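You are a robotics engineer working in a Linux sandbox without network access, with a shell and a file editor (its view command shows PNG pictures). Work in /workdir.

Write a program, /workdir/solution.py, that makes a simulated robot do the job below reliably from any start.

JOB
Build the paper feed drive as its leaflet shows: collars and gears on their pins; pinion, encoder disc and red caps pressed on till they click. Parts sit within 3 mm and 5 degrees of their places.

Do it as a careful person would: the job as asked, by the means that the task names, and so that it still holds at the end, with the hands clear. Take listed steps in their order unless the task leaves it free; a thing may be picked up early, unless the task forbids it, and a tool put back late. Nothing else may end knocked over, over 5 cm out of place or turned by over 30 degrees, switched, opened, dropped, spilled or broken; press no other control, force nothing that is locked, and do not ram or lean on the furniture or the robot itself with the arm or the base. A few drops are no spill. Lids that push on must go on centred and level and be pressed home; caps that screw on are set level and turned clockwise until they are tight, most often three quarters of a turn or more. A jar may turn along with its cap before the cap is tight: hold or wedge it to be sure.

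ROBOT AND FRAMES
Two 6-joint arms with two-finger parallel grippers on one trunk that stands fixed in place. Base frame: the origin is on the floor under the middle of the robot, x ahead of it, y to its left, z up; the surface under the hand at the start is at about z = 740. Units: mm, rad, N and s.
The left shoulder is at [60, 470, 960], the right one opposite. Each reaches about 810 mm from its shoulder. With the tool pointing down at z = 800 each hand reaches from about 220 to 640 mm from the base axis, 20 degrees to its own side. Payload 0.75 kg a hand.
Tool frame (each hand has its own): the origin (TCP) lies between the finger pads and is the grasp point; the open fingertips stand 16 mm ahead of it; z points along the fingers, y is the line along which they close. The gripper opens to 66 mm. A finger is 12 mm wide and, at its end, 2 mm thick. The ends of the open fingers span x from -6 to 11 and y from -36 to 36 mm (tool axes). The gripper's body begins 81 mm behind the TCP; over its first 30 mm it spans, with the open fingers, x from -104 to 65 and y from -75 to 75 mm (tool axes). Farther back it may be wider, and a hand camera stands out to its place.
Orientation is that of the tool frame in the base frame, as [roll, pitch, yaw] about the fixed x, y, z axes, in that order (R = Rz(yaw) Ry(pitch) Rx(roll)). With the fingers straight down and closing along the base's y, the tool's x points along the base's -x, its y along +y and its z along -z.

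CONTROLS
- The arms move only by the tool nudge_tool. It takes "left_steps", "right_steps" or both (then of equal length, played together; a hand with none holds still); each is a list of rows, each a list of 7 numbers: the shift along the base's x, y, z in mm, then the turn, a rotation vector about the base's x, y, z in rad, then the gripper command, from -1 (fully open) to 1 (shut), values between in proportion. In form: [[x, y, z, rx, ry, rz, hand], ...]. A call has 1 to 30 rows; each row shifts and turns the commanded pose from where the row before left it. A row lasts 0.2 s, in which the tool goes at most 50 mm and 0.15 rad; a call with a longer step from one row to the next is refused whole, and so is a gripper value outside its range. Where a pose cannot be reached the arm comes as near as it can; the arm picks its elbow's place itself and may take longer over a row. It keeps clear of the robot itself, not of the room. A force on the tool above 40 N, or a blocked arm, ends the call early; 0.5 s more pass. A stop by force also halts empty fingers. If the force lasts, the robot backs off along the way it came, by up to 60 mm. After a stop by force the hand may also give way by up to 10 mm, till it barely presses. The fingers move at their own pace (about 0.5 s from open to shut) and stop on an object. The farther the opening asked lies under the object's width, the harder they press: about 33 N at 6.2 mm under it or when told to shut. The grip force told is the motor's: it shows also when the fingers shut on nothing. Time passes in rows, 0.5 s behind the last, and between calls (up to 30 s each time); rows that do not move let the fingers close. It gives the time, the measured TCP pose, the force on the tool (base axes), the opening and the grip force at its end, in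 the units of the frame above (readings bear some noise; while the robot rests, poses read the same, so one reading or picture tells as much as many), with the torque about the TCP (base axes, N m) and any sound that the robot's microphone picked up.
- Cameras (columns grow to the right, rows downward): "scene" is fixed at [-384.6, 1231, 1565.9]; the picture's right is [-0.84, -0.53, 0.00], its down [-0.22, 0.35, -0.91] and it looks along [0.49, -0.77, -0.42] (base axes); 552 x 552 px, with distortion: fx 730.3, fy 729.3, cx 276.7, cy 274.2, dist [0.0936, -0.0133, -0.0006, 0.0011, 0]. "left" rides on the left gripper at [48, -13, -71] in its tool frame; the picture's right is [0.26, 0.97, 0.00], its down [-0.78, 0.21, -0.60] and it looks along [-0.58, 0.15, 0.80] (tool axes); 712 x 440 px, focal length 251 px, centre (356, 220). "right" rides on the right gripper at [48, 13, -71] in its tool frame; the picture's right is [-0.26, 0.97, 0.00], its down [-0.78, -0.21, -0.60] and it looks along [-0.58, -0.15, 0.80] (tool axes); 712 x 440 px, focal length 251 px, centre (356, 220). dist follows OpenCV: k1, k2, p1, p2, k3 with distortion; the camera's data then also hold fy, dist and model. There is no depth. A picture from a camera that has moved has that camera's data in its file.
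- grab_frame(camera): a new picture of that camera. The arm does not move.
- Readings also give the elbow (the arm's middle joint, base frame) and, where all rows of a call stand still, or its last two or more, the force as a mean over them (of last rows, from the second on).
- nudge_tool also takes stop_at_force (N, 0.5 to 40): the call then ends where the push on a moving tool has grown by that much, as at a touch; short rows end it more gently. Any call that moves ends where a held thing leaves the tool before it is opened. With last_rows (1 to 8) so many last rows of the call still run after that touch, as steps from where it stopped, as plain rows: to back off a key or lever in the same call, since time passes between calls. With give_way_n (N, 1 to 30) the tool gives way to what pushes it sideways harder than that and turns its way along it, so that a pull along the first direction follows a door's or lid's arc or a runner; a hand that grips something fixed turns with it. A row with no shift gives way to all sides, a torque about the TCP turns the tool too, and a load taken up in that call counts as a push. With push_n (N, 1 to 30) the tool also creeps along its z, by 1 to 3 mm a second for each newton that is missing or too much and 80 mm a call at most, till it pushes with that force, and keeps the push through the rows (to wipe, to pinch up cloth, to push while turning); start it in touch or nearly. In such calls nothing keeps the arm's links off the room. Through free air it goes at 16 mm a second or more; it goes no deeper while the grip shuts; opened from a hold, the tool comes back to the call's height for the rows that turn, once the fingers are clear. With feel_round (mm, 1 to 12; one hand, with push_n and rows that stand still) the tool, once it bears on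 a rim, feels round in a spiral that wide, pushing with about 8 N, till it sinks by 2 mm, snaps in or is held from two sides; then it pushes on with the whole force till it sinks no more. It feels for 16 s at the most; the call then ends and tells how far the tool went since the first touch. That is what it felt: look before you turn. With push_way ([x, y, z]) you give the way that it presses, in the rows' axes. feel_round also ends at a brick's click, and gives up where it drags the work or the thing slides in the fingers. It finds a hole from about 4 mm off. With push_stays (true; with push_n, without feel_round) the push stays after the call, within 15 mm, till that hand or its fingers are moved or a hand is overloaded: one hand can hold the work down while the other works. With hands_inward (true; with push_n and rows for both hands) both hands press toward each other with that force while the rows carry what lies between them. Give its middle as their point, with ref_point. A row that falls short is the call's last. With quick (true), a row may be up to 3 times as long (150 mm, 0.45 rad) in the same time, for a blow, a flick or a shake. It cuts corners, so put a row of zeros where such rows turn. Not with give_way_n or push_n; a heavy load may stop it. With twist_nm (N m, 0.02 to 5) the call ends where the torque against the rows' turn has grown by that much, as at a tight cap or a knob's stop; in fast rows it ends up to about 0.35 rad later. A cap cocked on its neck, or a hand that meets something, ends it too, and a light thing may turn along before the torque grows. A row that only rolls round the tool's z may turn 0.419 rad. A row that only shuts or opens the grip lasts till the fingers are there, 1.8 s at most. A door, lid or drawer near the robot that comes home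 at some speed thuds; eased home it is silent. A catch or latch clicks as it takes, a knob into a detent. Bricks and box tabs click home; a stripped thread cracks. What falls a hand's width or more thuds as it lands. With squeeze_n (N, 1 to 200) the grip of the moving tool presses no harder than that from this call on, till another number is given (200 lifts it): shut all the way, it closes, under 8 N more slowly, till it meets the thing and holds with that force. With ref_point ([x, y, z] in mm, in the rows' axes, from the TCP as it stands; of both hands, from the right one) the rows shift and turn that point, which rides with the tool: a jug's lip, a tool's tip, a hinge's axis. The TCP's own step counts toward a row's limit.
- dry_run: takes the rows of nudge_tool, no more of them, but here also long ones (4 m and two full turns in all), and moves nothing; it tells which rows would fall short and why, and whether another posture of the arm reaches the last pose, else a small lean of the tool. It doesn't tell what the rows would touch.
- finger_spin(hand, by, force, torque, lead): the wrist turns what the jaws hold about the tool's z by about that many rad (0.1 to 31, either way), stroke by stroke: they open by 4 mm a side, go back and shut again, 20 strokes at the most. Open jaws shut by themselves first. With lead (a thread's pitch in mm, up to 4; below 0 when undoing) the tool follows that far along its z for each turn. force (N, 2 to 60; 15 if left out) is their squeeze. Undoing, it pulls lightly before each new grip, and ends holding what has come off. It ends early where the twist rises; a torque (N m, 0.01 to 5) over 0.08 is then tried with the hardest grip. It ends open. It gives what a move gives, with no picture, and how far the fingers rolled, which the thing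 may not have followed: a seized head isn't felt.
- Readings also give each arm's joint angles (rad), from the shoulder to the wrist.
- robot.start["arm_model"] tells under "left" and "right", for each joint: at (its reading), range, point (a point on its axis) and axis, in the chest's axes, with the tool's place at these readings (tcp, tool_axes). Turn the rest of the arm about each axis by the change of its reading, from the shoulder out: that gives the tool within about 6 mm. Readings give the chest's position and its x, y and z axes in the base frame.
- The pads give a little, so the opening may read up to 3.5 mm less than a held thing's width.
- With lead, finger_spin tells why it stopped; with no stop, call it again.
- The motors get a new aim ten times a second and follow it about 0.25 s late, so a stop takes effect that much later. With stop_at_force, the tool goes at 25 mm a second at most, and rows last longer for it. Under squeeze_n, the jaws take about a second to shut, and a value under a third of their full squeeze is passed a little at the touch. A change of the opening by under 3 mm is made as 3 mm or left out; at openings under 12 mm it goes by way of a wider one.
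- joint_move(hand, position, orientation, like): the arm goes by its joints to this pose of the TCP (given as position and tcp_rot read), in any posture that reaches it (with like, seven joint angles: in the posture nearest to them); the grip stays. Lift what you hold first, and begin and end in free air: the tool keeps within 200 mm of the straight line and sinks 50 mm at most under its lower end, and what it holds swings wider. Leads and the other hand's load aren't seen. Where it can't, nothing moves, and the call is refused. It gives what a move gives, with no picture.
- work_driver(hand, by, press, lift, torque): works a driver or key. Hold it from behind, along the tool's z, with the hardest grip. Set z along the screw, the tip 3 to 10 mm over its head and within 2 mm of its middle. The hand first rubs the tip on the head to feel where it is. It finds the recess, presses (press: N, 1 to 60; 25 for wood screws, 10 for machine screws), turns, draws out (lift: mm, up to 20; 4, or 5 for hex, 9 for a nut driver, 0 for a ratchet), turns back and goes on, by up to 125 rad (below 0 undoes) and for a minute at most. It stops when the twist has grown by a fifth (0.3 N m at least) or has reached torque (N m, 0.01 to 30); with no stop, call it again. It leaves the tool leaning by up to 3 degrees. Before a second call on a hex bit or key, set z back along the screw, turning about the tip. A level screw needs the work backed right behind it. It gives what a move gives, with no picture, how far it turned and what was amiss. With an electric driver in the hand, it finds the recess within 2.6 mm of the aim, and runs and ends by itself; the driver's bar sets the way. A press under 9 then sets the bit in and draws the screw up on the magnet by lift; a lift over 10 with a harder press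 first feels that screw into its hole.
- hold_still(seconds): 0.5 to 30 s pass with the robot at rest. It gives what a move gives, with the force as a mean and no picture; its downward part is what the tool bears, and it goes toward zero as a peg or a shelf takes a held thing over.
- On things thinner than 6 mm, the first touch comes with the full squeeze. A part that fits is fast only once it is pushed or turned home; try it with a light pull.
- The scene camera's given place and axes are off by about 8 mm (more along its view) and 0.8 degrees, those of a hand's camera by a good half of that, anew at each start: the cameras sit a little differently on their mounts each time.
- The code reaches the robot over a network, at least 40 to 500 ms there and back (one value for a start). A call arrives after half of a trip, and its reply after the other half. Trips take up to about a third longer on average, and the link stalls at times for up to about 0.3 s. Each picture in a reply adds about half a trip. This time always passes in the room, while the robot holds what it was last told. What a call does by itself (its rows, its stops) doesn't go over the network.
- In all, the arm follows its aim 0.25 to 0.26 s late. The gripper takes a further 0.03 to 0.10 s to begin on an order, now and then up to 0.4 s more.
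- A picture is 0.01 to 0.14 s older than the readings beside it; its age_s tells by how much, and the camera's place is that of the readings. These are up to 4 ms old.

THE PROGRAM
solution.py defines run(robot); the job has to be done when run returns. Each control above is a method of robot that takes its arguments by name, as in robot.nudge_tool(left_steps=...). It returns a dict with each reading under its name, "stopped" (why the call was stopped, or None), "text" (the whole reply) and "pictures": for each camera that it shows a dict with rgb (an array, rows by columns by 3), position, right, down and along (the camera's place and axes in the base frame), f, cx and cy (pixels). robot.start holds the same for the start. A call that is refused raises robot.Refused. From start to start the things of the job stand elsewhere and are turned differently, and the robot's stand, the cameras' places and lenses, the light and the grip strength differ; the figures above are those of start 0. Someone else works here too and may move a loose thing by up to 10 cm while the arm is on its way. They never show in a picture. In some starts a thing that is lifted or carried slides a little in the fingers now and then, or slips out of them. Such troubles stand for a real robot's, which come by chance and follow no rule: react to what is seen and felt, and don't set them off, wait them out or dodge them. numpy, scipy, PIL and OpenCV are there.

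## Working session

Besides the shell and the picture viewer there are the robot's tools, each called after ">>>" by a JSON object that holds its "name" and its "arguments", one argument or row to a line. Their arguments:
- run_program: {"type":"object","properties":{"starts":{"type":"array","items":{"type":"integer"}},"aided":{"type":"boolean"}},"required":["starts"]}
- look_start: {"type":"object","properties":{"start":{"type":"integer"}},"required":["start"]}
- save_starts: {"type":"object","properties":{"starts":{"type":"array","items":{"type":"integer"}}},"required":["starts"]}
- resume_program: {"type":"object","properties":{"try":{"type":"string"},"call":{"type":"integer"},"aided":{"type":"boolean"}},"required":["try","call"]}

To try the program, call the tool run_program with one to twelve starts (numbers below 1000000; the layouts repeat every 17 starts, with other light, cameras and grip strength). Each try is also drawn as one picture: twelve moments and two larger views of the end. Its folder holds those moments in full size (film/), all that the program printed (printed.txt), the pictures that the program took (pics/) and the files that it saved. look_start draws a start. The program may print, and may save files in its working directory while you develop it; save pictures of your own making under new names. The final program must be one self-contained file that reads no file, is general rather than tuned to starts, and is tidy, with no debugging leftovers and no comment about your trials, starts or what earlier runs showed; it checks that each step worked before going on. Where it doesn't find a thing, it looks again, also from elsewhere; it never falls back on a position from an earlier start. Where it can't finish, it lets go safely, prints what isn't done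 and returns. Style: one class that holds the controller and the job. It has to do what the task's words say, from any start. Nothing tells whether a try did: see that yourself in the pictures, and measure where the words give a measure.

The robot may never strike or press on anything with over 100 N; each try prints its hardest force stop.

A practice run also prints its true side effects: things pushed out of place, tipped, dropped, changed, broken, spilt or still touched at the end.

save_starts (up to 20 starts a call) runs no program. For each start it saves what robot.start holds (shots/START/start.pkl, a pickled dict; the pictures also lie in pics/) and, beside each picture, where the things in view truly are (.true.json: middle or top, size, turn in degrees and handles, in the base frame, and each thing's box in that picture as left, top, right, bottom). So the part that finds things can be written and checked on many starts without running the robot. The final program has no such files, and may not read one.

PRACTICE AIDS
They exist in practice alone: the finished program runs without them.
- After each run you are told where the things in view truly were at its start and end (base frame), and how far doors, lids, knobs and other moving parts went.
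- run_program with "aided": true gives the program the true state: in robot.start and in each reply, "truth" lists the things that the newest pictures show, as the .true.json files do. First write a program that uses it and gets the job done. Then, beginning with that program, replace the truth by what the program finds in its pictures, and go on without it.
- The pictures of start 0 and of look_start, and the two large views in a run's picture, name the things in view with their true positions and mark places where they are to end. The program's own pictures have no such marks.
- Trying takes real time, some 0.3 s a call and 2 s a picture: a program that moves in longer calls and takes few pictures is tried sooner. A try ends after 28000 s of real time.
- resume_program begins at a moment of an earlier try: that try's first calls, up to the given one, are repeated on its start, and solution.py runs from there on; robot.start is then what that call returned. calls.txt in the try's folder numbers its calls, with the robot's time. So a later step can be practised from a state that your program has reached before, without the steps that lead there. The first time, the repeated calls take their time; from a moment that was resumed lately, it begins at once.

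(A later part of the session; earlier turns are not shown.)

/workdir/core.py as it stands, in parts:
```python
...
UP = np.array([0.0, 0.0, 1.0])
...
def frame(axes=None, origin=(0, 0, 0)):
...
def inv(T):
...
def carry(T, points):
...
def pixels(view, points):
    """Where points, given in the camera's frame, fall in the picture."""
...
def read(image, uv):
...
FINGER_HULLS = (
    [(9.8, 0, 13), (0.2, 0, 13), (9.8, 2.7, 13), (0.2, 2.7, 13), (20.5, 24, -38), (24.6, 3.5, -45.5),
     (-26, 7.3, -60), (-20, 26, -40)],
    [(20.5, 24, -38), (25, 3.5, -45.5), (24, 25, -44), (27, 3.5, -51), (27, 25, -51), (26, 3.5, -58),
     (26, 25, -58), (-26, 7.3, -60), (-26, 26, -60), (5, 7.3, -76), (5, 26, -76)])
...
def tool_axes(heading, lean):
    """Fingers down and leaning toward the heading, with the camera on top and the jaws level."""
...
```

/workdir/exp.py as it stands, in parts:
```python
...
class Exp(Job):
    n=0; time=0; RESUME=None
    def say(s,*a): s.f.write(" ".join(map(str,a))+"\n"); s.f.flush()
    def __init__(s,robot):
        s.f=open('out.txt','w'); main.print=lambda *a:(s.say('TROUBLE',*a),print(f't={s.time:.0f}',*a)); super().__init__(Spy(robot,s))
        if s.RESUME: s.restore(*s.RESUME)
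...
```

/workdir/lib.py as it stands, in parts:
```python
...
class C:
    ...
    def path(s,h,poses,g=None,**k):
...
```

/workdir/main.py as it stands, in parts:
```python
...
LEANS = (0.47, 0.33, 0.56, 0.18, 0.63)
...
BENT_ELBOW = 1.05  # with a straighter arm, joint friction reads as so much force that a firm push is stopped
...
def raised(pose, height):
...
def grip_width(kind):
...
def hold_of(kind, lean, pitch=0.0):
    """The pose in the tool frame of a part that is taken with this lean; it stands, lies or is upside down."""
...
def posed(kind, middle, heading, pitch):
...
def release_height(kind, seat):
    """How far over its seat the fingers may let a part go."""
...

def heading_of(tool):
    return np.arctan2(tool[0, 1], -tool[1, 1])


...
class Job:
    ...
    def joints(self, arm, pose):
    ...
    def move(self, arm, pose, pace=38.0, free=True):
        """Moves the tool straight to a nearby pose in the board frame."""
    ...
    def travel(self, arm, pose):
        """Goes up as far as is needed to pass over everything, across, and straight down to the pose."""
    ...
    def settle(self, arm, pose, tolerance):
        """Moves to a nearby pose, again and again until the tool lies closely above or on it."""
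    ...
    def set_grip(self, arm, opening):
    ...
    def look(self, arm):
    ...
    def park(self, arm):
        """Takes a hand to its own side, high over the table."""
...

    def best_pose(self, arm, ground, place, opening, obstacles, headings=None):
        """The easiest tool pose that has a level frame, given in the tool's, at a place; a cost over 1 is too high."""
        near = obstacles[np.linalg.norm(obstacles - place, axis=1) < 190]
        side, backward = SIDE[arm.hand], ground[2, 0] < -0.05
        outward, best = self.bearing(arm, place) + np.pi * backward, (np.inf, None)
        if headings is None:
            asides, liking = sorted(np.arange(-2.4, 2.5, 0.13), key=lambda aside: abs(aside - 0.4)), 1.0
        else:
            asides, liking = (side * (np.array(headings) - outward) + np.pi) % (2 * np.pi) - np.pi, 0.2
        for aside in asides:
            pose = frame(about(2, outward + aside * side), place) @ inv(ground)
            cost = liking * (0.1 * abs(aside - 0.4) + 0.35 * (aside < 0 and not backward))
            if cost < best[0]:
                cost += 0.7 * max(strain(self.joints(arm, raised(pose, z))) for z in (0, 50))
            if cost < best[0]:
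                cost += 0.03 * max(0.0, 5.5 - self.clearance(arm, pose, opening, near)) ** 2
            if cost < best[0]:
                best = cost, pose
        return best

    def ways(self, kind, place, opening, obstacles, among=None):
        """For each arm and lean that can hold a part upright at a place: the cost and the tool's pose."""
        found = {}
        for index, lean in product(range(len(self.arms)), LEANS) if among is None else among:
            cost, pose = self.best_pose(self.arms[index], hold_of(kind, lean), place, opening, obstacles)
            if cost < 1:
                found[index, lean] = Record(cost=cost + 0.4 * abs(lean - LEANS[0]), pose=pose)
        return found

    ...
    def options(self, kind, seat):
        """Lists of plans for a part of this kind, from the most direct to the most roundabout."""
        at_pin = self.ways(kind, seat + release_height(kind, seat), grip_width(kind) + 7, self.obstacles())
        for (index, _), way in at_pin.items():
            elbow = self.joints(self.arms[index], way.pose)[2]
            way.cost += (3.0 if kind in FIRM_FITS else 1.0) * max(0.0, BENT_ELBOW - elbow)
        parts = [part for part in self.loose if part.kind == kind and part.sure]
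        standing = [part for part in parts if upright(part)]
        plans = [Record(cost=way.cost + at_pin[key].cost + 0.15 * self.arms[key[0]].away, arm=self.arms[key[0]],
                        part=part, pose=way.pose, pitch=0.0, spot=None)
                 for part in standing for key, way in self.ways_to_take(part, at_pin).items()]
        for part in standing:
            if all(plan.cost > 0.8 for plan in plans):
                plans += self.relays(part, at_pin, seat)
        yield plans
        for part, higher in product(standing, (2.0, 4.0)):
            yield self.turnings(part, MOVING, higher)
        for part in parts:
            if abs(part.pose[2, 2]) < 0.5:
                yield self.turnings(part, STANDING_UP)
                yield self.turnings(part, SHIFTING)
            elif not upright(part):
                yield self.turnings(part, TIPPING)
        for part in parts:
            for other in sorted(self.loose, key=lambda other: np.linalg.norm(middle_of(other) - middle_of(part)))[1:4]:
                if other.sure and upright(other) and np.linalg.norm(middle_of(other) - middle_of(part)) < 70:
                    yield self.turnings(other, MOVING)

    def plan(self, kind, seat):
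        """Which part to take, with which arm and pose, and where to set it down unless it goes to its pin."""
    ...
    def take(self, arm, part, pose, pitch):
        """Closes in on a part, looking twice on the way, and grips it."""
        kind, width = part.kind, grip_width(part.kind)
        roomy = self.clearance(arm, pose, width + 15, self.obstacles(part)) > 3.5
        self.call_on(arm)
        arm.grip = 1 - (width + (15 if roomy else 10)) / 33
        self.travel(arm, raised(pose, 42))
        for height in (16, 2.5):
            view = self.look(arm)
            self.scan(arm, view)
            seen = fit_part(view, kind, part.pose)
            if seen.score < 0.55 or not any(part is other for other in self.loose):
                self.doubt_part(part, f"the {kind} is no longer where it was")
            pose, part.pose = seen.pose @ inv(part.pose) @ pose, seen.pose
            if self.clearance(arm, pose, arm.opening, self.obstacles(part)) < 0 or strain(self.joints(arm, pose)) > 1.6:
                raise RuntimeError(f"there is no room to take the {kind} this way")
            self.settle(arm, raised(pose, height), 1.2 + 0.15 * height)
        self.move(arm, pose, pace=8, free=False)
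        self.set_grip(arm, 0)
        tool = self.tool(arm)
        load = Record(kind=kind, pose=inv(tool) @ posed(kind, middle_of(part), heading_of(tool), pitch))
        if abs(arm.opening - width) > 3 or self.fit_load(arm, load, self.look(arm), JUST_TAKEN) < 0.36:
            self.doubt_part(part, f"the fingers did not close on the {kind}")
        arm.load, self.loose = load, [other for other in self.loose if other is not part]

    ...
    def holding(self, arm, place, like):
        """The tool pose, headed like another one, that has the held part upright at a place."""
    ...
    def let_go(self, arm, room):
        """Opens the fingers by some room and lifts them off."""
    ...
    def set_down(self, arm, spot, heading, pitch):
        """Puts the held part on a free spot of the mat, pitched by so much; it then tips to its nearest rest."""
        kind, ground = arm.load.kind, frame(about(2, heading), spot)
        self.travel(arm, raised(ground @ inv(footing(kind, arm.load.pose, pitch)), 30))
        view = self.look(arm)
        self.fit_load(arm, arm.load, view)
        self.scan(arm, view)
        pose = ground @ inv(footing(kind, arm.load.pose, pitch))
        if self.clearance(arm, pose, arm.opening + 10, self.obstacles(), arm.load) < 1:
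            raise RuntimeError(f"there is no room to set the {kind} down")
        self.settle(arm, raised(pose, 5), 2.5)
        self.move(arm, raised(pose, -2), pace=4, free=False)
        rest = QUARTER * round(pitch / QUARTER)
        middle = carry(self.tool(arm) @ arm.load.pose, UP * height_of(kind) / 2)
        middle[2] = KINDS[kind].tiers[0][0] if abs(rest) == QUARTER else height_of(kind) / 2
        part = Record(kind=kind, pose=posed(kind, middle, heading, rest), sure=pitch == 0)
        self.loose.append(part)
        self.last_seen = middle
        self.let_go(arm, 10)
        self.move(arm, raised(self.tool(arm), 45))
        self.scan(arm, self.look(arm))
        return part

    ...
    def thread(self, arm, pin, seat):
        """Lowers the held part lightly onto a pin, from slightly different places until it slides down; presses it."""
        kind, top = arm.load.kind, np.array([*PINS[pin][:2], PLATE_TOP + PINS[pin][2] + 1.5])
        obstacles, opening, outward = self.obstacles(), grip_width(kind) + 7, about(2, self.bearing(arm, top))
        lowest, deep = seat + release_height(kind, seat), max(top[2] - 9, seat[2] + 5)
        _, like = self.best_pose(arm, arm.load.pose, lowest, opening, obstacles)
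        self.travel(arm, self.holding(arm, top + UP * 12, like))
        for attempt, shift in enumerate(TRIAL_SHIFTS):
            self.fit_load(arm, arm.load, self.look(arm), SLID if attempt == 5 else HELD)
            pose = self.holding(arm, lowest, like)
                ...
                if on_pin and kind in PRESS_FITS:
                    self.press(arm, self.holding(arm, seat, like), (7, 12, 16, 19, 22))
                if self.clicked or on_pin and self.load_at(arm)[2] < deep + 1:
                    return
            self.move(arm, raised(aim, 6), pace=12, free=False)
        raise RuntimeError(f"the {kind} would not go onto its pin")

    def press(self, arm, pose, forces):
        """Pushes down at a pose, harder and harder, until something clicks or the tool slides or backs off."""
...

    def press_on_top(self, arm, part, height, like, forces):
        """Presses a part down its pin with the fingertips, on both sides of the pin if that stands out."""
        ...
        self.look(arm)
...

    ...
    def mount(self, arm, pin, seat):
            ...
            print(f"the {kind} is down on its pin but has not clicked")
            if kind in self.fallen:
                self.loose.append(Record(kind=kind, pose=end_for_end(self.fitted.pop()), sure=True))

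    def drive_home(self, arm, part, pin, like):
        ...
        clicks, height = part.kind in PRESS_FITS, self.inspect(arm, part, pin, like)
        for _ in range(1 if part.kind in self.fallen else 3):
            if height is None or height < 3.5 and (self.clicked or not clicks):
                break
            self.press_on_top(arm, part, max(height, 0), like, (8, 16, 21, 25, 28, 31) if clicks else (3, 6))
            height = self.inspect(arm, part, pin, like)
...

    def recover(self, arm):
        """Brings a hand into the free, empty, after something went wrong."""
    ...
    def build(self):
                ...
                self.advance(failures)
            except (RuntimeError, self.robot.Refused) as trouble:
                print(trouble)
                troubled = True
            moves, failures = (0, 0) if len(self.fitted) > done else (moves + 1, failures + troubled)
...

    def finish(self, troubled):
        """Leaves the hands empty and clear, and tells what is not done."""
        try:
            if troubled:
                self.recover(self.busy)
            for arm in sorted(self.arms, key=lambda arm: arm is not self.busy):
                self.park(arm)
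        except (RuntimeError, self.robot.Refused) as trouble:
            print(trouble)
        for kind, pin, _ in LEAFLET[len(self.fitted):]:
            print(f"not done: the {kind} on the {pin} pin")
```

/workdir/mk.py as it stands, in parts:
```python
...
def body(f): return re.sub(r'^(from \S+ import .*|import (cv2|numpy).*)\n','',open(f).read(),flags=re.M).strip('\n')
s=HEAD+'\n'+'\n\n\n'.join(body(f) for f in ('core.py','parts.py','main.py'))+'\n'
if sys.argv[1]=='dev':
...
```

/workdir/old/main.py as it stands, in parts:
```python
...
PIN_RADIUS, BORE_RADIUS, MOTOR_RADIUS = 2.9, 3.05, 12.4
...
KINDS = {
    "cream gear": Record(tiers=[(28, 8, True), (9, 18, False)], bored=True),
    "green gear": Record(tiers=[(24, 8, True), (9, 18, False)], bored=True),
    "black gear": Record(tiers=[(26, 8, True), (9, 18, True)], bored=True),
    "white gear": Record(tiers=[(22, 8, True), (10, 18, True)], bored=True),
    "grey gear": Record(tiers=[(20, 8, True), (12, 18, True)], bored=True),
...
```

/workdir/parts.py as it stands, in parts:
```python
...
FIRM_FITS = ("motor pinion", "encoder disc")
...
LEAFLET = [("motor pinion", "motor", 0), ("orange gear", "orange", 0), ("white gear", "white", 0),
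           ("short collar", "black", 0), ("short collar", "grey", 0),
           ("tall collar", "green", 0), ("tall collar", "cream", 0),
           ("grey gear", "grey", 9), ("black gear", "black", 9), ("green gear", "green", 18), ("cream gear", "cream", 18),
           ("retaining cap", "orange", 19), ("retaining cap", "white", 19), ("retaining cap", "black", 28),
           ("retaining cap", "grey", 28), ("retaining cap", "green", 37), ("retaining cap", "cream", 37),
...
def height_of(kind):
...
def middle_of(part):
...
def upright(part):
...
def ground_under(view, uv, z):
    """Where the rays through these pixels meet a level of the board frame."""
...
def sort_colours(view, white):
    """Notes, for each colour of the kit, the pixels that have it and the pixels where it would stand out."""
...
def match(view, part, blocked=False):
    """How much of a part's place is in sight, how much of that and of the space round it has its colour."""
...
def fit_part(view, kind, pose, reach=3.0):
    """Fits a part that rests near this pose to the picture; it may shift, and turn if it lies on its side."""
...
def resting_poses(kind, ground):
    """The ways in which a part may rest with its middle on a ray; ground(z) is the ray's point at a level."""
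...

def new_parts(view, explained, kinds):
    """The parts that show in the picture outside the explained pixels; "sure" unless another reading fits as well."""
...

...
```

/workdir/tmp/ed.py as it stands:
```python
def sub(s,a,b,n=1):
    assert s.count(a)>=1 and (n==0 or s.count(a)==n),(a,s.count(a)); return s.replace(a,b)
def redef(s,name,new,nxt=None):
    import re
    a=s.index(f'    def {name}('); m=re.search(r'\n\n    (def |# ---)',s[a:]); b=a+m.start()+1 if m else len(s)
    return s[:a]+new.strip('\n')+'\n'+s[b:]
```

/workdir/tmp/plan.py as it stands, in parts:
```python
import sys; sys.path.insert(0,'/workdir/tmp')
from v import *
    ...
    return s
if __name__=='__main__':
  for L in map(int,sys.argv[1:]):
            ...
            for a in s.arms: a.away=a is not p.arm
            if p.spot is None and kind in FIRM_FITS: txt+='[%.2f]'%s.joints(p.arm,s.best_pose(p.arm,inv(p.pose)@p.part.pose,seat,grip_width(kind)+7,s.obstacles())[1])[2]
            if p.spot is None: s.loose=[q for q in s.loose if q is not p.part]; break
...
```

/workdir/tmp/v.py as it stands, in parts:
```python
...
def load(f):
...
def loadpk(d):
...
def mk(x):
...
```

```bash
cd /workdir; cat > tmp/fq.py <<'E'
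import sys,re,glob,numpy as np
rows=[]
for d in sorted(g for p in sys.argv[1:] for g in glob.glob('runs/'+p+'*')):
    q3=0; top=False
    for l in open(d+'/out.txt'):
        if l.startswith('PLAN'): kind=' '.join(l.split()[2:4]); top=False
        if l.startswith('  threaded'): q3=float(l.replace('[',' ').split()[3])
        if 'TOPPRESS' in l: top=True
        if 'pushed' in l and float(l.split()[1])>5:
            F=np.array(re.search(r'F \[(.*?)\]',l).group(1).split(),float); rows.append((q3,float(l.split()[1]),np.hypot(*F[:2]),F[2],np.linalg.norm(F),top))
R=np.array(rows)
for a,b in ((0.5,.75),(.75,.85),(.85,.95),(.95,1.1),(1.1,1.3),(1.3,2.5)):
    r=R[(R[:,0]>a)&(R[:,0]<=b)]
    print(a,b,' | '.join(f"{f:.0f}N n{(r[:,1]==f).sum()} lat{r[r[:,1]==f,2].max():.0f} z{r[r[:,1]==f,3].mean():.0f} tot{r[r[:,1]==f,4].max():.0f}" for f in np.unique(r[:,1])))
E
python3 tmp/fq.py 023; python3 tmp/stat.py 023; grep -n -A14 "PLAN.*encoder" runs/023_start103/out.txt | head -5; grep -n "pushed\|TOPPRESS\|threaded\|SEATED" runs/023_start10[0-5]/out.txt | grep -B8 -A8 TOPPRESS | cut -c1-170 | head -60
```

```text
0.5 0.75 7N n10 lat23 z9 tot25 | 12N n7 lat20 z13 tot24 | 16N n5 lat29 z13 tot33 | 19N n4 lat32 z13 tot37 | 22N n1 lat20 z-2 tot20
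0.75 0.85 7N n8 lat25 z9 tot27 | 12N n4 lat14 z14 tot19 | 16N n1 lat30 z16 tot34
0.85 0.95 
0.95 1.1 7N n15 lat16 z9 tot19 | 8N n1 lat13 z10 tot17 | 12N n9 lat10 z14 tot23 | 16N n5 lat11 z17 tot20 | 19N n3 lat9 z20 tot22 | 22N n3 lat24 z21 tot31
1.1 1.3 7N n6 lat15 z8 tot17 | 12N n1 lat14 z12 tot19
1.3 2.5 7N n14 lat11 z10 tot15 | 12N n8 lat11 z13 tot18 | 16N n2 lat16 z18 tot23 | 19N n2 lat15 z19 tot25 | 22N n1 lat7 z20 tot21
100 relays 0; 101 relays 1;   STOP 102 encoder disc 0.71
102 relays 2; 103 relays 1; 104 relays 2; 105 relays 3;   STOP 106 motor pinion 0.7
  STOP 106 encoder disc 1.02
  STOP 106 encoder disc 0.68
106 relays 2; 107 relays 0; 
click motor pinion 12(0.8) 12(1.0) 19(0.7) 16T(1.1) 19(0.7) 22(1.0) 22(0.7)
click retaining cap 7(1.4) 7(1.6) 12(1.6) 12(1.2) 7(1.6) 7(0.8) 12(1.7) 7(1.9) 12(1.9) 7(1.6) 7(1.6) 2.5(1.6) 7(0.7) 7(1.0) 7(1.1) 7(1.2) 12(1.5) 7(1.3) 12(1.0) 7(1.2) 2.5(1.2) 12(0.8) 7(0.8) 12(1.4) 12(0.8) 12(1.0) 7(1.0) 12(0.7) 7(1.0) 7(1.2) 7(0.8) 7(1.1) 7(0.7) 12(0.7) 2.5(0.7) 12(1.3) 12(1.0) 7(0.8) 7(0.7) 12(1.0) 7(1.1) 7(1.0)
click encoder disc 22(1.5) 19(1.7) 16(1.0) 16(0.8) 22(1.0)
tries motor pinion 5111111
tries orange gear 1114131
tries white gear 1112412
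tries short collar 11111111111112
tries tall collar 11111111111111
tries grey gear 1111111
tries black gear 2111111
tries green gear 1151211
tries cream gear 1111211
tries retaining cap 111111111131111111111111111111111121111111
tries encoder disc 1111213
571:PLAN t=819 encoder disc [  0.07 -10.05  27.7 ] left 0.24 [-147.41  265.33    7.02] lean 0.47 [ 0.78  0.43  2.24 -1.02  0.53 -1.  ] None 0.0 
572-      miss l 13 [ 1.66 -0.79  1.27] [-6.02 -8.42  2.26]
573-   look#112 l 27 0.59 [ 0.27 -0.45  0.17] [-0.06 -0.04 -0.09]
574-      miss l 5 [ 0.81 -0.04 -1.39] [ 3.63 -1.44 -1.65]
575-   look#113 l 25 0.44 [ 0.31 -0.61  0.15] [-0.07 -0.05 -0.07]
runs/023_start102/out.txt:656:    SEATED encoder disc None False
runs/023_start103/out.txt:80:  threaded [0.74 0.97 1.05 0.15 0.68 2.82]
runs/023_start103/out.txt:81:      pushed 7 [0.03 0.85 2.  ] F [ 2.5 -3.   9.7] 14.1 load [ 0.08 -9.26 11.72] False
runs/023_start103/out.txt:82:      pushed 12 [0.01 1.03 1.89] F [ 2.3 -0.8 15.7] 14.1 load [ 0.04 -9.02 11.58] False
runs/023_start103/out.txt:83:      pushed 16 [0.01 1.23 1.9 ] F [ 7.9 -7.2 16.7] 14.1 load [ 0.01 -8.86 11.59] False
runs/023_start103/out.txt:84:      pushed 19 [-0.19  1.62  1.7 ] F [ 4.6 -3.8 20.1] 14.1 load [-0.21 -8.45 11.39] False
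runs/023_start103/out.txt:85:      pushed 22 [-1.03  2.66  0.99] F [ 1.4 -1.8 20.5] 14.1 load [-1.21 -7.26 10.58] False
runs/023_start103/out.txt:89:    SEATED motor pinion 1.1 False
runs/023_start103/out.txt:90:  TOPPRESS
runs/023_start103/out.txt:96:      pushed 8 [-0.3   0.26  1.01] F [10.7 -8.  10.5] 8.1 load  False
runs/023_start103/out.txt:98:      pushed 16 [-2.13  2.02  0.01] F [ 0.3 -1.8 19.7] 8.5 load  True
runs/023_start103/out.txt:102:    SEATED motor pinion -0.6 True
runs/023_start103/out.txt:121:      pushed 2.5 [-0.31 -0.88 -3.92] F [-8.  -9.6  6.1] 14.1 load [-11.43 -34.94  33.78] False
runs/023_start103/out.txt:128:      pushed 2.5 [-1.03 -1.25 -3.22] F [ -8.  -10.3   5.9] 14.1 load [-12.1  -35.33  34.5 ] False
runs/023_start103/out.txt:136:      pushed 2.5 [-0.35 -0.49 -3.84] F [-7.1 -9.4  5.4] 14.1 load [-11.42 -34.53  33.89] False
runs/023_start103/out.txt:147:  threaded [ 0.87  0.99  0.95 -0.29  0.82 -2.4 ]
runs/023_start103/out.txt:151:    SEATED orange gear -2.7 False
```

```bash
cd /workdir; cp main.py old/main5.py; cat > tmp/e1.py <<'E'
import sys; sys.path.insert(0,'/workdir/tmp')
from ed import *
s=open('main.py').read()
s=sub(s,'def best_pose(self, arm, ground, place, opening, obstacles, headings=None):','def best_pose(self, arm, ground, place, opening, obstacles, headings=None, effort=0.0):')
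s=sub(s,'''        """The easiest tool pose that has a level frame, given in the tool's, at a place; a cost over 1 is too high."""
''','''        """The easiest tool pose that has a level frame, given in the tool's, at a place; a cost over 1 is too high.

        The more effort is to be spent there, the more a straight elbow counts against a pose.
        """
''')
s=sub(s,'''            if cost < best[0]:
                best = cost, pose
''','''            cost += max(0.0, 1 - cost) * np.clip(effort * (BENT_ELBOW - self.joints(arm, pose)[2]), 0, 0.95)
            if cost < best[0]:
                best = cost, pose
''')
s=sub(s,'def ways(self, kind, place, opening, obstacles, among=None):','def ways(self, kind, place, opening, obstacles, among=None, effort=0.0):')
s=sub(s,'hold_of(kind, lean), place, opening, obstacles)','hold_of(kind, lean), place, opening, obstacles, None, effort)')
s=sub(s,'''        at_pin = self.ways(kind, seat + release_height(kind, seat), grip_width(kind) + 7, self.obstacles())
        for (index, _), way in at_pin.items():
            elbow = self.joints(self.arms[index], way.pose)[2]
            way.cost += (3.0 if kind in FIRM_FITS else 1.0) * max(0.0, BENT_ELBOW - elbow)
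''','''        at_pin = self.ways(kind, seat + release_height(kind, seat), grip_width(kind) + 7, self.obstacles(),
                           effort=effort_for(kind))
''')
s=sub(s,'''def heading_of(tool):''','''def effort_for(kind):
    return 3.0 if kind in FIRM_FITS else 1.0


def heading_of(tool):''')
s=sub(s,'_, like = self.best_pose(arm, arm.load.pose, lowest, opening, obstacles)','_, like = self.best_pose(arm, arm.load.pose, lowest, opening, obstacles, effort=effort_for(kind))')
s=sub(s,'''                    self.press(arm, self.holding(arm, seat, like), (7, 12, 16, 19, 22))
''','''                    bent = self.joints(arm, like)[2] > BENT_ELBOW - 0.2
                    self.press(arm, self.holding(arm, seat, like), (7, 12, 16, 19, 22) if bent else (7, 12))
''')
s=redef(s,'press_on_top','''
    def press_on_top(self, arm, part, height, forces):
        """Presses a part down its pin with the fingertips, on both sides of the pin if that stands out."""
        top, choices = part.pose[:3, 3] + UP * (height + height_of(part.kind)), []
        obstacles = self.obstacles(part)
        obstacles = obstacles[np.linalg.norm((obstacles - top)[:, :2], axis=1) > PIN_RADIUS + 1]
        for lean in (*LEANS, 0.7):
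            tips = frame(tool_axes(0.0, lean).T, FINGER_HULLS[0][1])
            cost, pose = self.best_pose(arm, tips, top, 15, obstacles, effort=effort_for(part.kind))
            choices.append((cost + 0.3 * lean, pose))
        pose = min(choices, key=lambda choice: choice[0])[1]
        arm.grip = 1 - 14 / 33
        self.travel(arm, raised(pose, 16))
        self.look(arm)
        self.settle(arm, raised(pose, 3.5), 0.9)
        self.set_grip(arm, 2 * PIN_RADIUS + 1.5 if KINDS[part.kind].bored else 0)
        self.move(arm, raised(pose, -2), pace=4, free=False)
        self.press(arm, pose, forces)
        self.let_go(arm, 7)
''')
s=sub(s,'self.press_on_top(arm, part, max(height, 0), like, (','self.press_on_top(arm, part, max(height, 0), (')
open('main.py','w').write(s)
p=open('tmp/plan.py').read()
p=sub(p,"grip_width(kind)+7,s.obstacles())[1])[2]","grip_width(kind)+7,s.obstacles(),effort=3)[1])[2]+'{%s}'%top(s,p.arm,kind,seat)")
p=sub(p,"if __name__","""def top(s,arm,kind,seat):
    t=seat+UP*height_of(kind); o=s.obstacles(); o=o[np.linalg.norm((o-t)[:,:2],axis=1)>PIN_RADIUS+1]; c=[]
    for lean in (*LEANS,.7):
        cost,pose=s.best_pose(arm,frame(tool_axes(0.,lean).T,FINGER_HULLS[0][1]),t,15,o,effort=3); c.append((cost+.3*lean,lean,s.joints(arm,pose)[2]))
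    return '%.1f l%.2f q%.2f'%min(c)
if __name__""")
open('tmp/plan.py','w').write(p)
E
python3 tmp/e1.py; nproc; (for L in 0 4 7 11 13 14 15 2; do python3 tmp/plan.py $L & done; wait) | sort -n
```

```text
2
0 [525. -20.] 25s l47:0.9>r47:0.6[1.07]{0.2 l0.47 q1.09} r47:0.1 r56:0.1 l47:0.6 l47:1.1>r47:0.8 l47:0.5>r47:0.2 l33:0.8 l47:0.7>r47:0.5 r63:0.3 r47:0.0 l47:0.2 r47:0.3 r47:0.2 l47:0.3 r47:0.3 l47:0.6>r47:0.3 l47:0.3 l63:0.7[1.01]{0.3 l0.70 q1.07}
2 [575.  30.] 25s l56:1.1[0.80]{0.5 l0.63 q0.97} r63:0.5 r47:0.5>l56:0.2 l47:0.5 r63:1.0 l47:0.5>r47:0.2 l47:0.2 l47:1.1>r63:0.8 r47:0.7>l63:0.4 r47:0.2 l47:0.2 l63:0.5 l47:0.2 l47:0.2 l47:0.8>r63:0.6 - - l56:1.0[0.89]{0.3 l0.70 q1.06}
4 [575. -20.] 25s r47:1.2[0.71]{0.6 l0.63 q1.02} r56:0.1 r63:0.3 l56:0.9 r56:1.0 l47:0.5>r47:0.2 l47:0.2 l47:1.0>r47:0.7 r47:1.0>l56:0.8 r47:0.2 l47:0.2 r47:0.4 l63:0.6 l63:0.5 r47:0.5 - - r63:1.1[0.94]{0.2 l0.70 q1.07}
7 [425.  80.] 22s l18:0.7[1.05]{0.1 l0.18 q1.35} r47:0.4 r63:0.3 l47:0.4 l33:0.3 l47:0.3 l33:0.4 l47:0.1 l47:0.1 r47:0.2 l47:0.2 l33:0.2 l47:0.3 l47:0.7 r47:0.4 r47:0.7 l47:0.9 l47:0.4[1.09]{0.1 l0.18 q1.34}
11 [575. -20.] 27s l47:1.4>r47:1.2[0.73]{0.6 l0.63 q1.02} r56:0.1 r63:0.3 l56:0.9 l47:1.2>r47:0.9 l56:0.6>r47:0.2 l47:0.2 l47:1.0>r47:0.7 r47:1.1>l63:0.8 r47:0.2 l47:0.2 r47:0.4 r63:0.4 l63:0.6 r47:0.3 r47:0.1 l47:0.5 l47:1.3>r56:1.0[0.94]{0.2 l0.70 q1.07}
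13 [425.  30.] 23s l33:0.7[1.35]{0.1 l0.18 q1.09} l63:0.7 l18:0.3 l47:0.2 l33:0.3 l47:0.2 l47:0.9 l47:0.1 r56:0.4 r47:0.1 l47:0.2 l47:0.2 l33:0.2 l47:0.3 l47:0.4 r47:0.4 l0:1.0>l47:0.2 l47:0.3[1.46]{0.1 l0.18 q1.09}
14 [575.  80.] 18s l47:1.1[1.01]{0.2 l0.56 q1.13} r47:0.7>l56:0.4 r47:0.4>l47:0.2 l47:0.4 l63:0.7 l63:0.4 l47:0.0 l56:0.4 r47:0.5>l47:0.2 r63:0.4 l47:0.2 l47:0.2 l47:0.1 l47:0.1 l63:0.4 l63:0.5 l47:0.2 l47:0.3[0.96]{0.2 l0.56 q1.09}
15 [425.  30.] 20s r47:1.0[1.26]{0.1 l0.33 q1.06} r47:0.1 r47:0.1 l47:0.3 l33:0.7 l47:0.2 l47:0.2 l47:0.1 r56:0.4 r47:0.1 l47:0.2 l47:0.2 l47:0.2 l47:0.6 l47:0.7 - - l47:0.3[1.47]{0.1 l0.18 q1.09}
```

```bash
cd /workdir; cat tmp/v.py; cat tmp/tk.py; cat tmp/pv.py; ls runs | tail -20
```

```text
import sys; sys.path.insert(0,'/workdir')
from parts import *
from dbg import *
import glob
def load(f):
    out=[]
    for d in pickle.load(open(f,'rb')):
        rgb=d['rgb'].astype(np.float32); v=Record(**d); v.rgb=rgb; v.soft=cv2.GaussianBlur(rgb,(0,0),0.6); out.append(v)
    return out
TR=pickle.load(open('/workdir/tmp/truth.pkl','rb'))
def truth_parts(v,start):
    o=TR[start%17][0]
    return [(t['name'],np.r_[np.array(t['centre'][:2])-o[:2],t['foot_top_z'][0]-746],t['tilt']) for t in (v.truth or []) if t['name'] in KINDS]
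def silhouette(v,kind,pose,shape=None):
    m=np.zeros(v.free.shape,np.uint8)
    for x,y,r,a,b in cylinders_of(kind,np.zeros(3)):
        P=np.vstack([circle([0,0,z],r,32)[:,:3] for z in (a,b)]); C=carry(v.pose@pose,P)
        if C[:,2].min()<20: return m
        cv2.fillConvexPoly(m,cv2.convexHull(np.rint(pixels(v,C)*8).astype(np.int32)),1,8,3)
    return m
def mat_colour(v):
    g=ground_grid(*MAT,6).reshape(-1,3); g=g[~on_plate(g,10)]; C=carry(v.pose,g); uv=pixels(v,C); k=in_sight(v,uv)&(C[:,2]>30)
    return np.median(read(v.soft,uv[k][None])[0],0) if k.sum()>30 else None
def loadpk(d):
    out={}
    with open(d+'/views.pk','rb') as f:
        while True:
            try: x=pickle.load(f)
            except EOFError: break
            out[x['n']]=x
    return out
def mk(x):
    from parts import sort_colours
    v=Record(**x); v.rgb=cv2.imdecode(x['png'],1).astype(np.float32); v.soft=cv2.GaussianBlur(v.rgb,(0,0),0.6); v.free=np.ones(v.rgb.shape[:2],np.uint8); mask_fingers(v,x['mount'],x['opening']); return v
def crop(im,c,r,sc):
    c=np.rint(np.asarray(c)*sc).astype(int); r=int(r*sc); im=cv2.copyMakeBorder(im,r,r,r,r,0); return im[c[1]:c[1]+2*r,c[0]:c[0]+2*r].copy()
import sys,re; sys.path.insert(0,'/workdir/tmp')
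from pv import *
from collections import defaultdict
P=defaultdict(list); N=defaultdict(list); H=defaultdict(list); rng=np.random.default_rng(0)
for d in sorted(glob.glob('runs/023*')):
    A=loadpk(d); k=0
    for l in open(d+'/out.txt'):
        if l.startswith('PLAN'):
            kind=' '.join(l.split()[2:4]); c=np.array(re.findall(r'\[([^\]]*)\]',l)[1].split(),float); k=2
        if l.startswith('TROUBLE'): k=0
        m=re.match(r'\s+look#(\d+)',l)
        if not m: continue
        x=A[int(m.group(1))]
        if x['load']:
            v=mk(x); H[x['load'][0]].append(fit_held(v,Record(kind=x['load'][0],pose=x['load'][1]),x['mount'],x['opening'],(1,1,.5,.01,.01)).support)
        if k:
            k-=1; v=mk(x); v.pose=x['pose']; sort_colours(v,x['white'])
            kk,pose,_=min(x['loose'],key=lambda p:np.linalg.norm(p[1][:2,3]-c[:2])); f=fit_part(v,kk,pose); P[kk].append((f.fit.support,f.score))
            a=rng.uniform(0,6.3); g=fit_part(v,kk,frame(None,np.array([np.cos(a),np.sin(a),0])*rng.uniform(12,40))@pose)
            if np.linalg.norm(g.pose[:2,3]-f.pose[:2,3])>3: N[kk].append((g.fit.support,g.score))
for k in P:
    p=np.array(P[k]); n=np.array(N[k]); print(f'{k:14s} pos sup',np.sort(p[:,0])[:3].round(2),'score',np.sort(p[:,1])[:3].round(2),' neg sup',np.sort(n[:,0])[-2:].round(2),'score',np.sort(n[:,1])[-2:].round(2),'held',np.sort(H[k])[:3].round(2))
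import sys; sys.path.insert(0,'/workdir/tmp')
from v import *
def tile(d,n,c,r=40,sc=4,g=0.7):
    v=mk(loadpk('runs/'+d)[n] if isinstance(d,str) else d[n]); v.free[:]=1; im=canvas(v,sc,g); t=crop(im,pixels(v,carry(v.pose,np.array(c,float))).clip(0,[711,439]),r,sc); cv2.putText(t,str(n),(4,14),0,.5,(0,255,255)); return t
if __name__=='__main__':
    A=loadpk('runs/019_start82'); B=loadpk('runs/017_start1')
    ims=[tile(A,n,[70.2,317.7,1.7]) for n in (15,16,17,18)]+[tile(A,n,[-137.7,96.5,8]) for n in (21,22,26,28)]+[tile(A,31,[0,-10,20]),tile(B,13,[-149,203.6,14]),tile(B,14,[-149,203.6,14]),tile(B,17,[0,-10,20])]
    grid(ims,4,'tmp/a.png')
017_start2
017_start7
018_start53
018_start56
018_start58
018_start62
018_start64
018_start65
019_start82
020_start82
021_start82
022_start82
023_start100
023_start101
023_start102
023_start103
023_start104
023_start105
023_start106
023_start107
```

```bash
cd /workdir; cat > tmp/tk2.py <<'E'
import sys,re; sys.path.insert(0,'/workdir/tmp')
from pv import *
from collections import defaultdict
P=defaultdict(list)
for d in sorted(glob.glob('runs/023*')+glob.glob('runs/022*')):
    A=loadpk(d); k=0
    for l in open(d+'/out.txt'):
        if l.startswith('PLAN'):
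            kind=' '.join(l.split()[2:4]); c=np.array(re.findall(r'\[([^\]]*)\]',l)[1].split(),float); k=2
        if l.startswith('TROUBLE'): k=0
        m=re.match(r'\s+look#(\d+)',l)
        if not m: continue
        x=A[int(m.group(1))]
        if k and len(KINDS[kind].tiers)==1:
            k-=1; v=mk(x); v.pose=x['pose']; sort_colours(v,x['white'])
            kk,pose,_=min(x['loose'],key=lambda p:np.linalg.norm(p[1][:2,3]-c[:2])); f=fit_part(v,kk,pose)
            uv=pixels(v,carry(v.pose,middle_of(f)))
            r=max(fit_part(v,kk,p).score for p in resting_poses(kk,lambda z:ground_under(v,uv,z)) if (abs(p[2,2])>.9)!=(abs(pose[2,2])>.9))
            P[kk,k,abs(pose[2,2])>.9].append(f.score-r)
for k in sorted(P): print(k,len(P[k]),np.sort(P[k])[:5].round(2),np.median(P[k]).round(2))
E
time python3 tmp/tk2.py
```

```text
('motor pinion', 0, np.False_) 1 [0.28] 0.28
('motor pinion', 0, np.True_) 11 [0.1  0.17 0.18 0.18 0.2 ] 0.21
('motor pinion', 1, np.False_) 1 [0.24] 0.24
('motor pinion', 1, np.True_) 11 [0.03 0.14 0.15 0.15 0.17] 0.22
('retaining cap', 0, np.True_) 44 [-0.03  0.11  0.14  0.15  0.15] 0.24
('retaining cap', 1, np.True_) 44 [0.05 0.11 0.15 0.17 0.19] 0.24
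('short collar', 0, np.True_) 15 [0.13 0.15 0.26 0.3  0.31] 0.33
('short collar', 1, np.True_) 15 [0.13 0.14 0.27 0.27 0.28] 0.3
('tall collar', 0, np.True_) 17 [0.12 0.15 0.28 0.31 0.31] 0.33
('tall collar', 1, np.True_) 17 [0.02 0.09 0.26 0.27 0.27] 0.28
real	0m22.548s
user	0m39.206s
sys	0m0.547s
```

```bash
cd /workdir; cat > tmp/e2.py <<'E'
import sys; sys.path.insert(0,'/workdir/tmp')
from ed import *
p=open('parts.py').read()
p=sub(p,'''def new_parts(view''','''def fit_lying(view, part):
    """The best fit of a part on its side, in the place where it seems to stand."""
    uv = pixels(view, carry(view.pose, middle_of(part)))
    poses = resting_poses(part.kind, lambda z: ground_under(view, uv, z))[1:]
    return max((fit_part(view, part.kind, pose) for pose in poses), key=lambda fit: fit.score, default=part)


def new_parts(view''')
open('parts.py','w').write(p)
s=open('main.py').read()
s=sub(s,'''            if seen.score < 0.55 or''','''            lying = fit_lying(view, seen) if upright(part) else seen
            if lying.score > max(seen.score + 0.1, 0.66):
                part.pose = lying.pose
                raise RuntimeError(f"the {kind} lies on its side")
            if seen.score < 0.55 or''')
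s=sub(s,'''load = Record(kind=kind, pose=inv(tool) @ posed(kind, middle_of(part), heading_of(tool), pitch))''',
'''load = Record(kind=kind, pose=inv(tool) @ posed(kind, middle_of(part), heading_of(tool), pitch), reversed=False)''')
s=sub(s,'''        raise RuntimeError(f"the {kind} would not go onto its pin")
''','''        arm.load.reversed = self.may_be_reversed(kind) and not KINDS[kind].bored
        raise RuntimeError(f"the {kind} would not go onto its pin")

    def may_be_reversed(self, kind):
        """Both ends of some parts look alike: after a fall, only trying one tells which way up it is."""
        return kind in self.fallen and len(KINDS[kind].tiers) == 1
''')
s=sub(s,"            if kind in self.fallen:\n","            if self.may_be_reversed(kind):\n")
s=sub(s,"range(1 if part.kind in self.fallen else 3)","range(1 if self.may_be_reversed(part.kind) else 3)")
s=sub(s,'''        part = Record(kind=kind, pose=posed(kind, middle, heading, rest), sure=pitch == 0)
''','''        part = Record(kind=kind, pose=posed(kind, middle, heading, rest + np.pi * arm.load.reversed), sure=pitch == 0)
''')
s=sub(s,"except (RuntimeError, self.robot.Refused) as trouble:\n                print(trouble)\n                troubled = True","except Exception as trouble:\n                print(trouble)\n                troubled = True")
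s=redef(s,'finish','''
    def finish(self, troubled):
        """Leaves the hands empty and clear, and tells what is not done."""
        for _ in range(3):
            try:
                if troubled:
                    self.recover(self.busy)
                for arm in sorted(self.arms, key=lambda arm: arm is not self.busy):
                    self.park(arm)
                break
            except Exception as trouble:
                print(trouble)
                troubled = True
        for kind, pin, _ in LEAFLET[len(self.fitted):]:
            print(f"not done: the {kind} on the {pin} pin")
''')
open('main.py','w').write(s)
e=open('exp.py').read()
e=sub(e,"    def say(s,*a): s.f.write(","    def say(s,*a):\n        if a[0]=='TROUBLE' and isinstance(a[1],Exception) and type(a[1]) is not RuntimeError: a+=(traceback.format_exc(),)\n        s.f.write(")
open('exp.py','w').write(e)
E
python3 tmp/e2.py && python3 mk.py dev && python3 tmp/smoke.py; python3 -c "print([(s,s%17) for s in range(108,126)])"
```

```text
UNDEFINED lean in top
UNDEFINED pitch in top
t=0 the plate was not found
smoke ok
[(108, 6), (109, 7), (110, 8), (111, 9), (112, 10), (113, 11), (114, 12), (115, 13), (116, 14), (117, 15), (118, 16), (119, 0), (120, 1), (121, 2), (122, 3), (123, 4), (124, 5), (125, 6)]
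```

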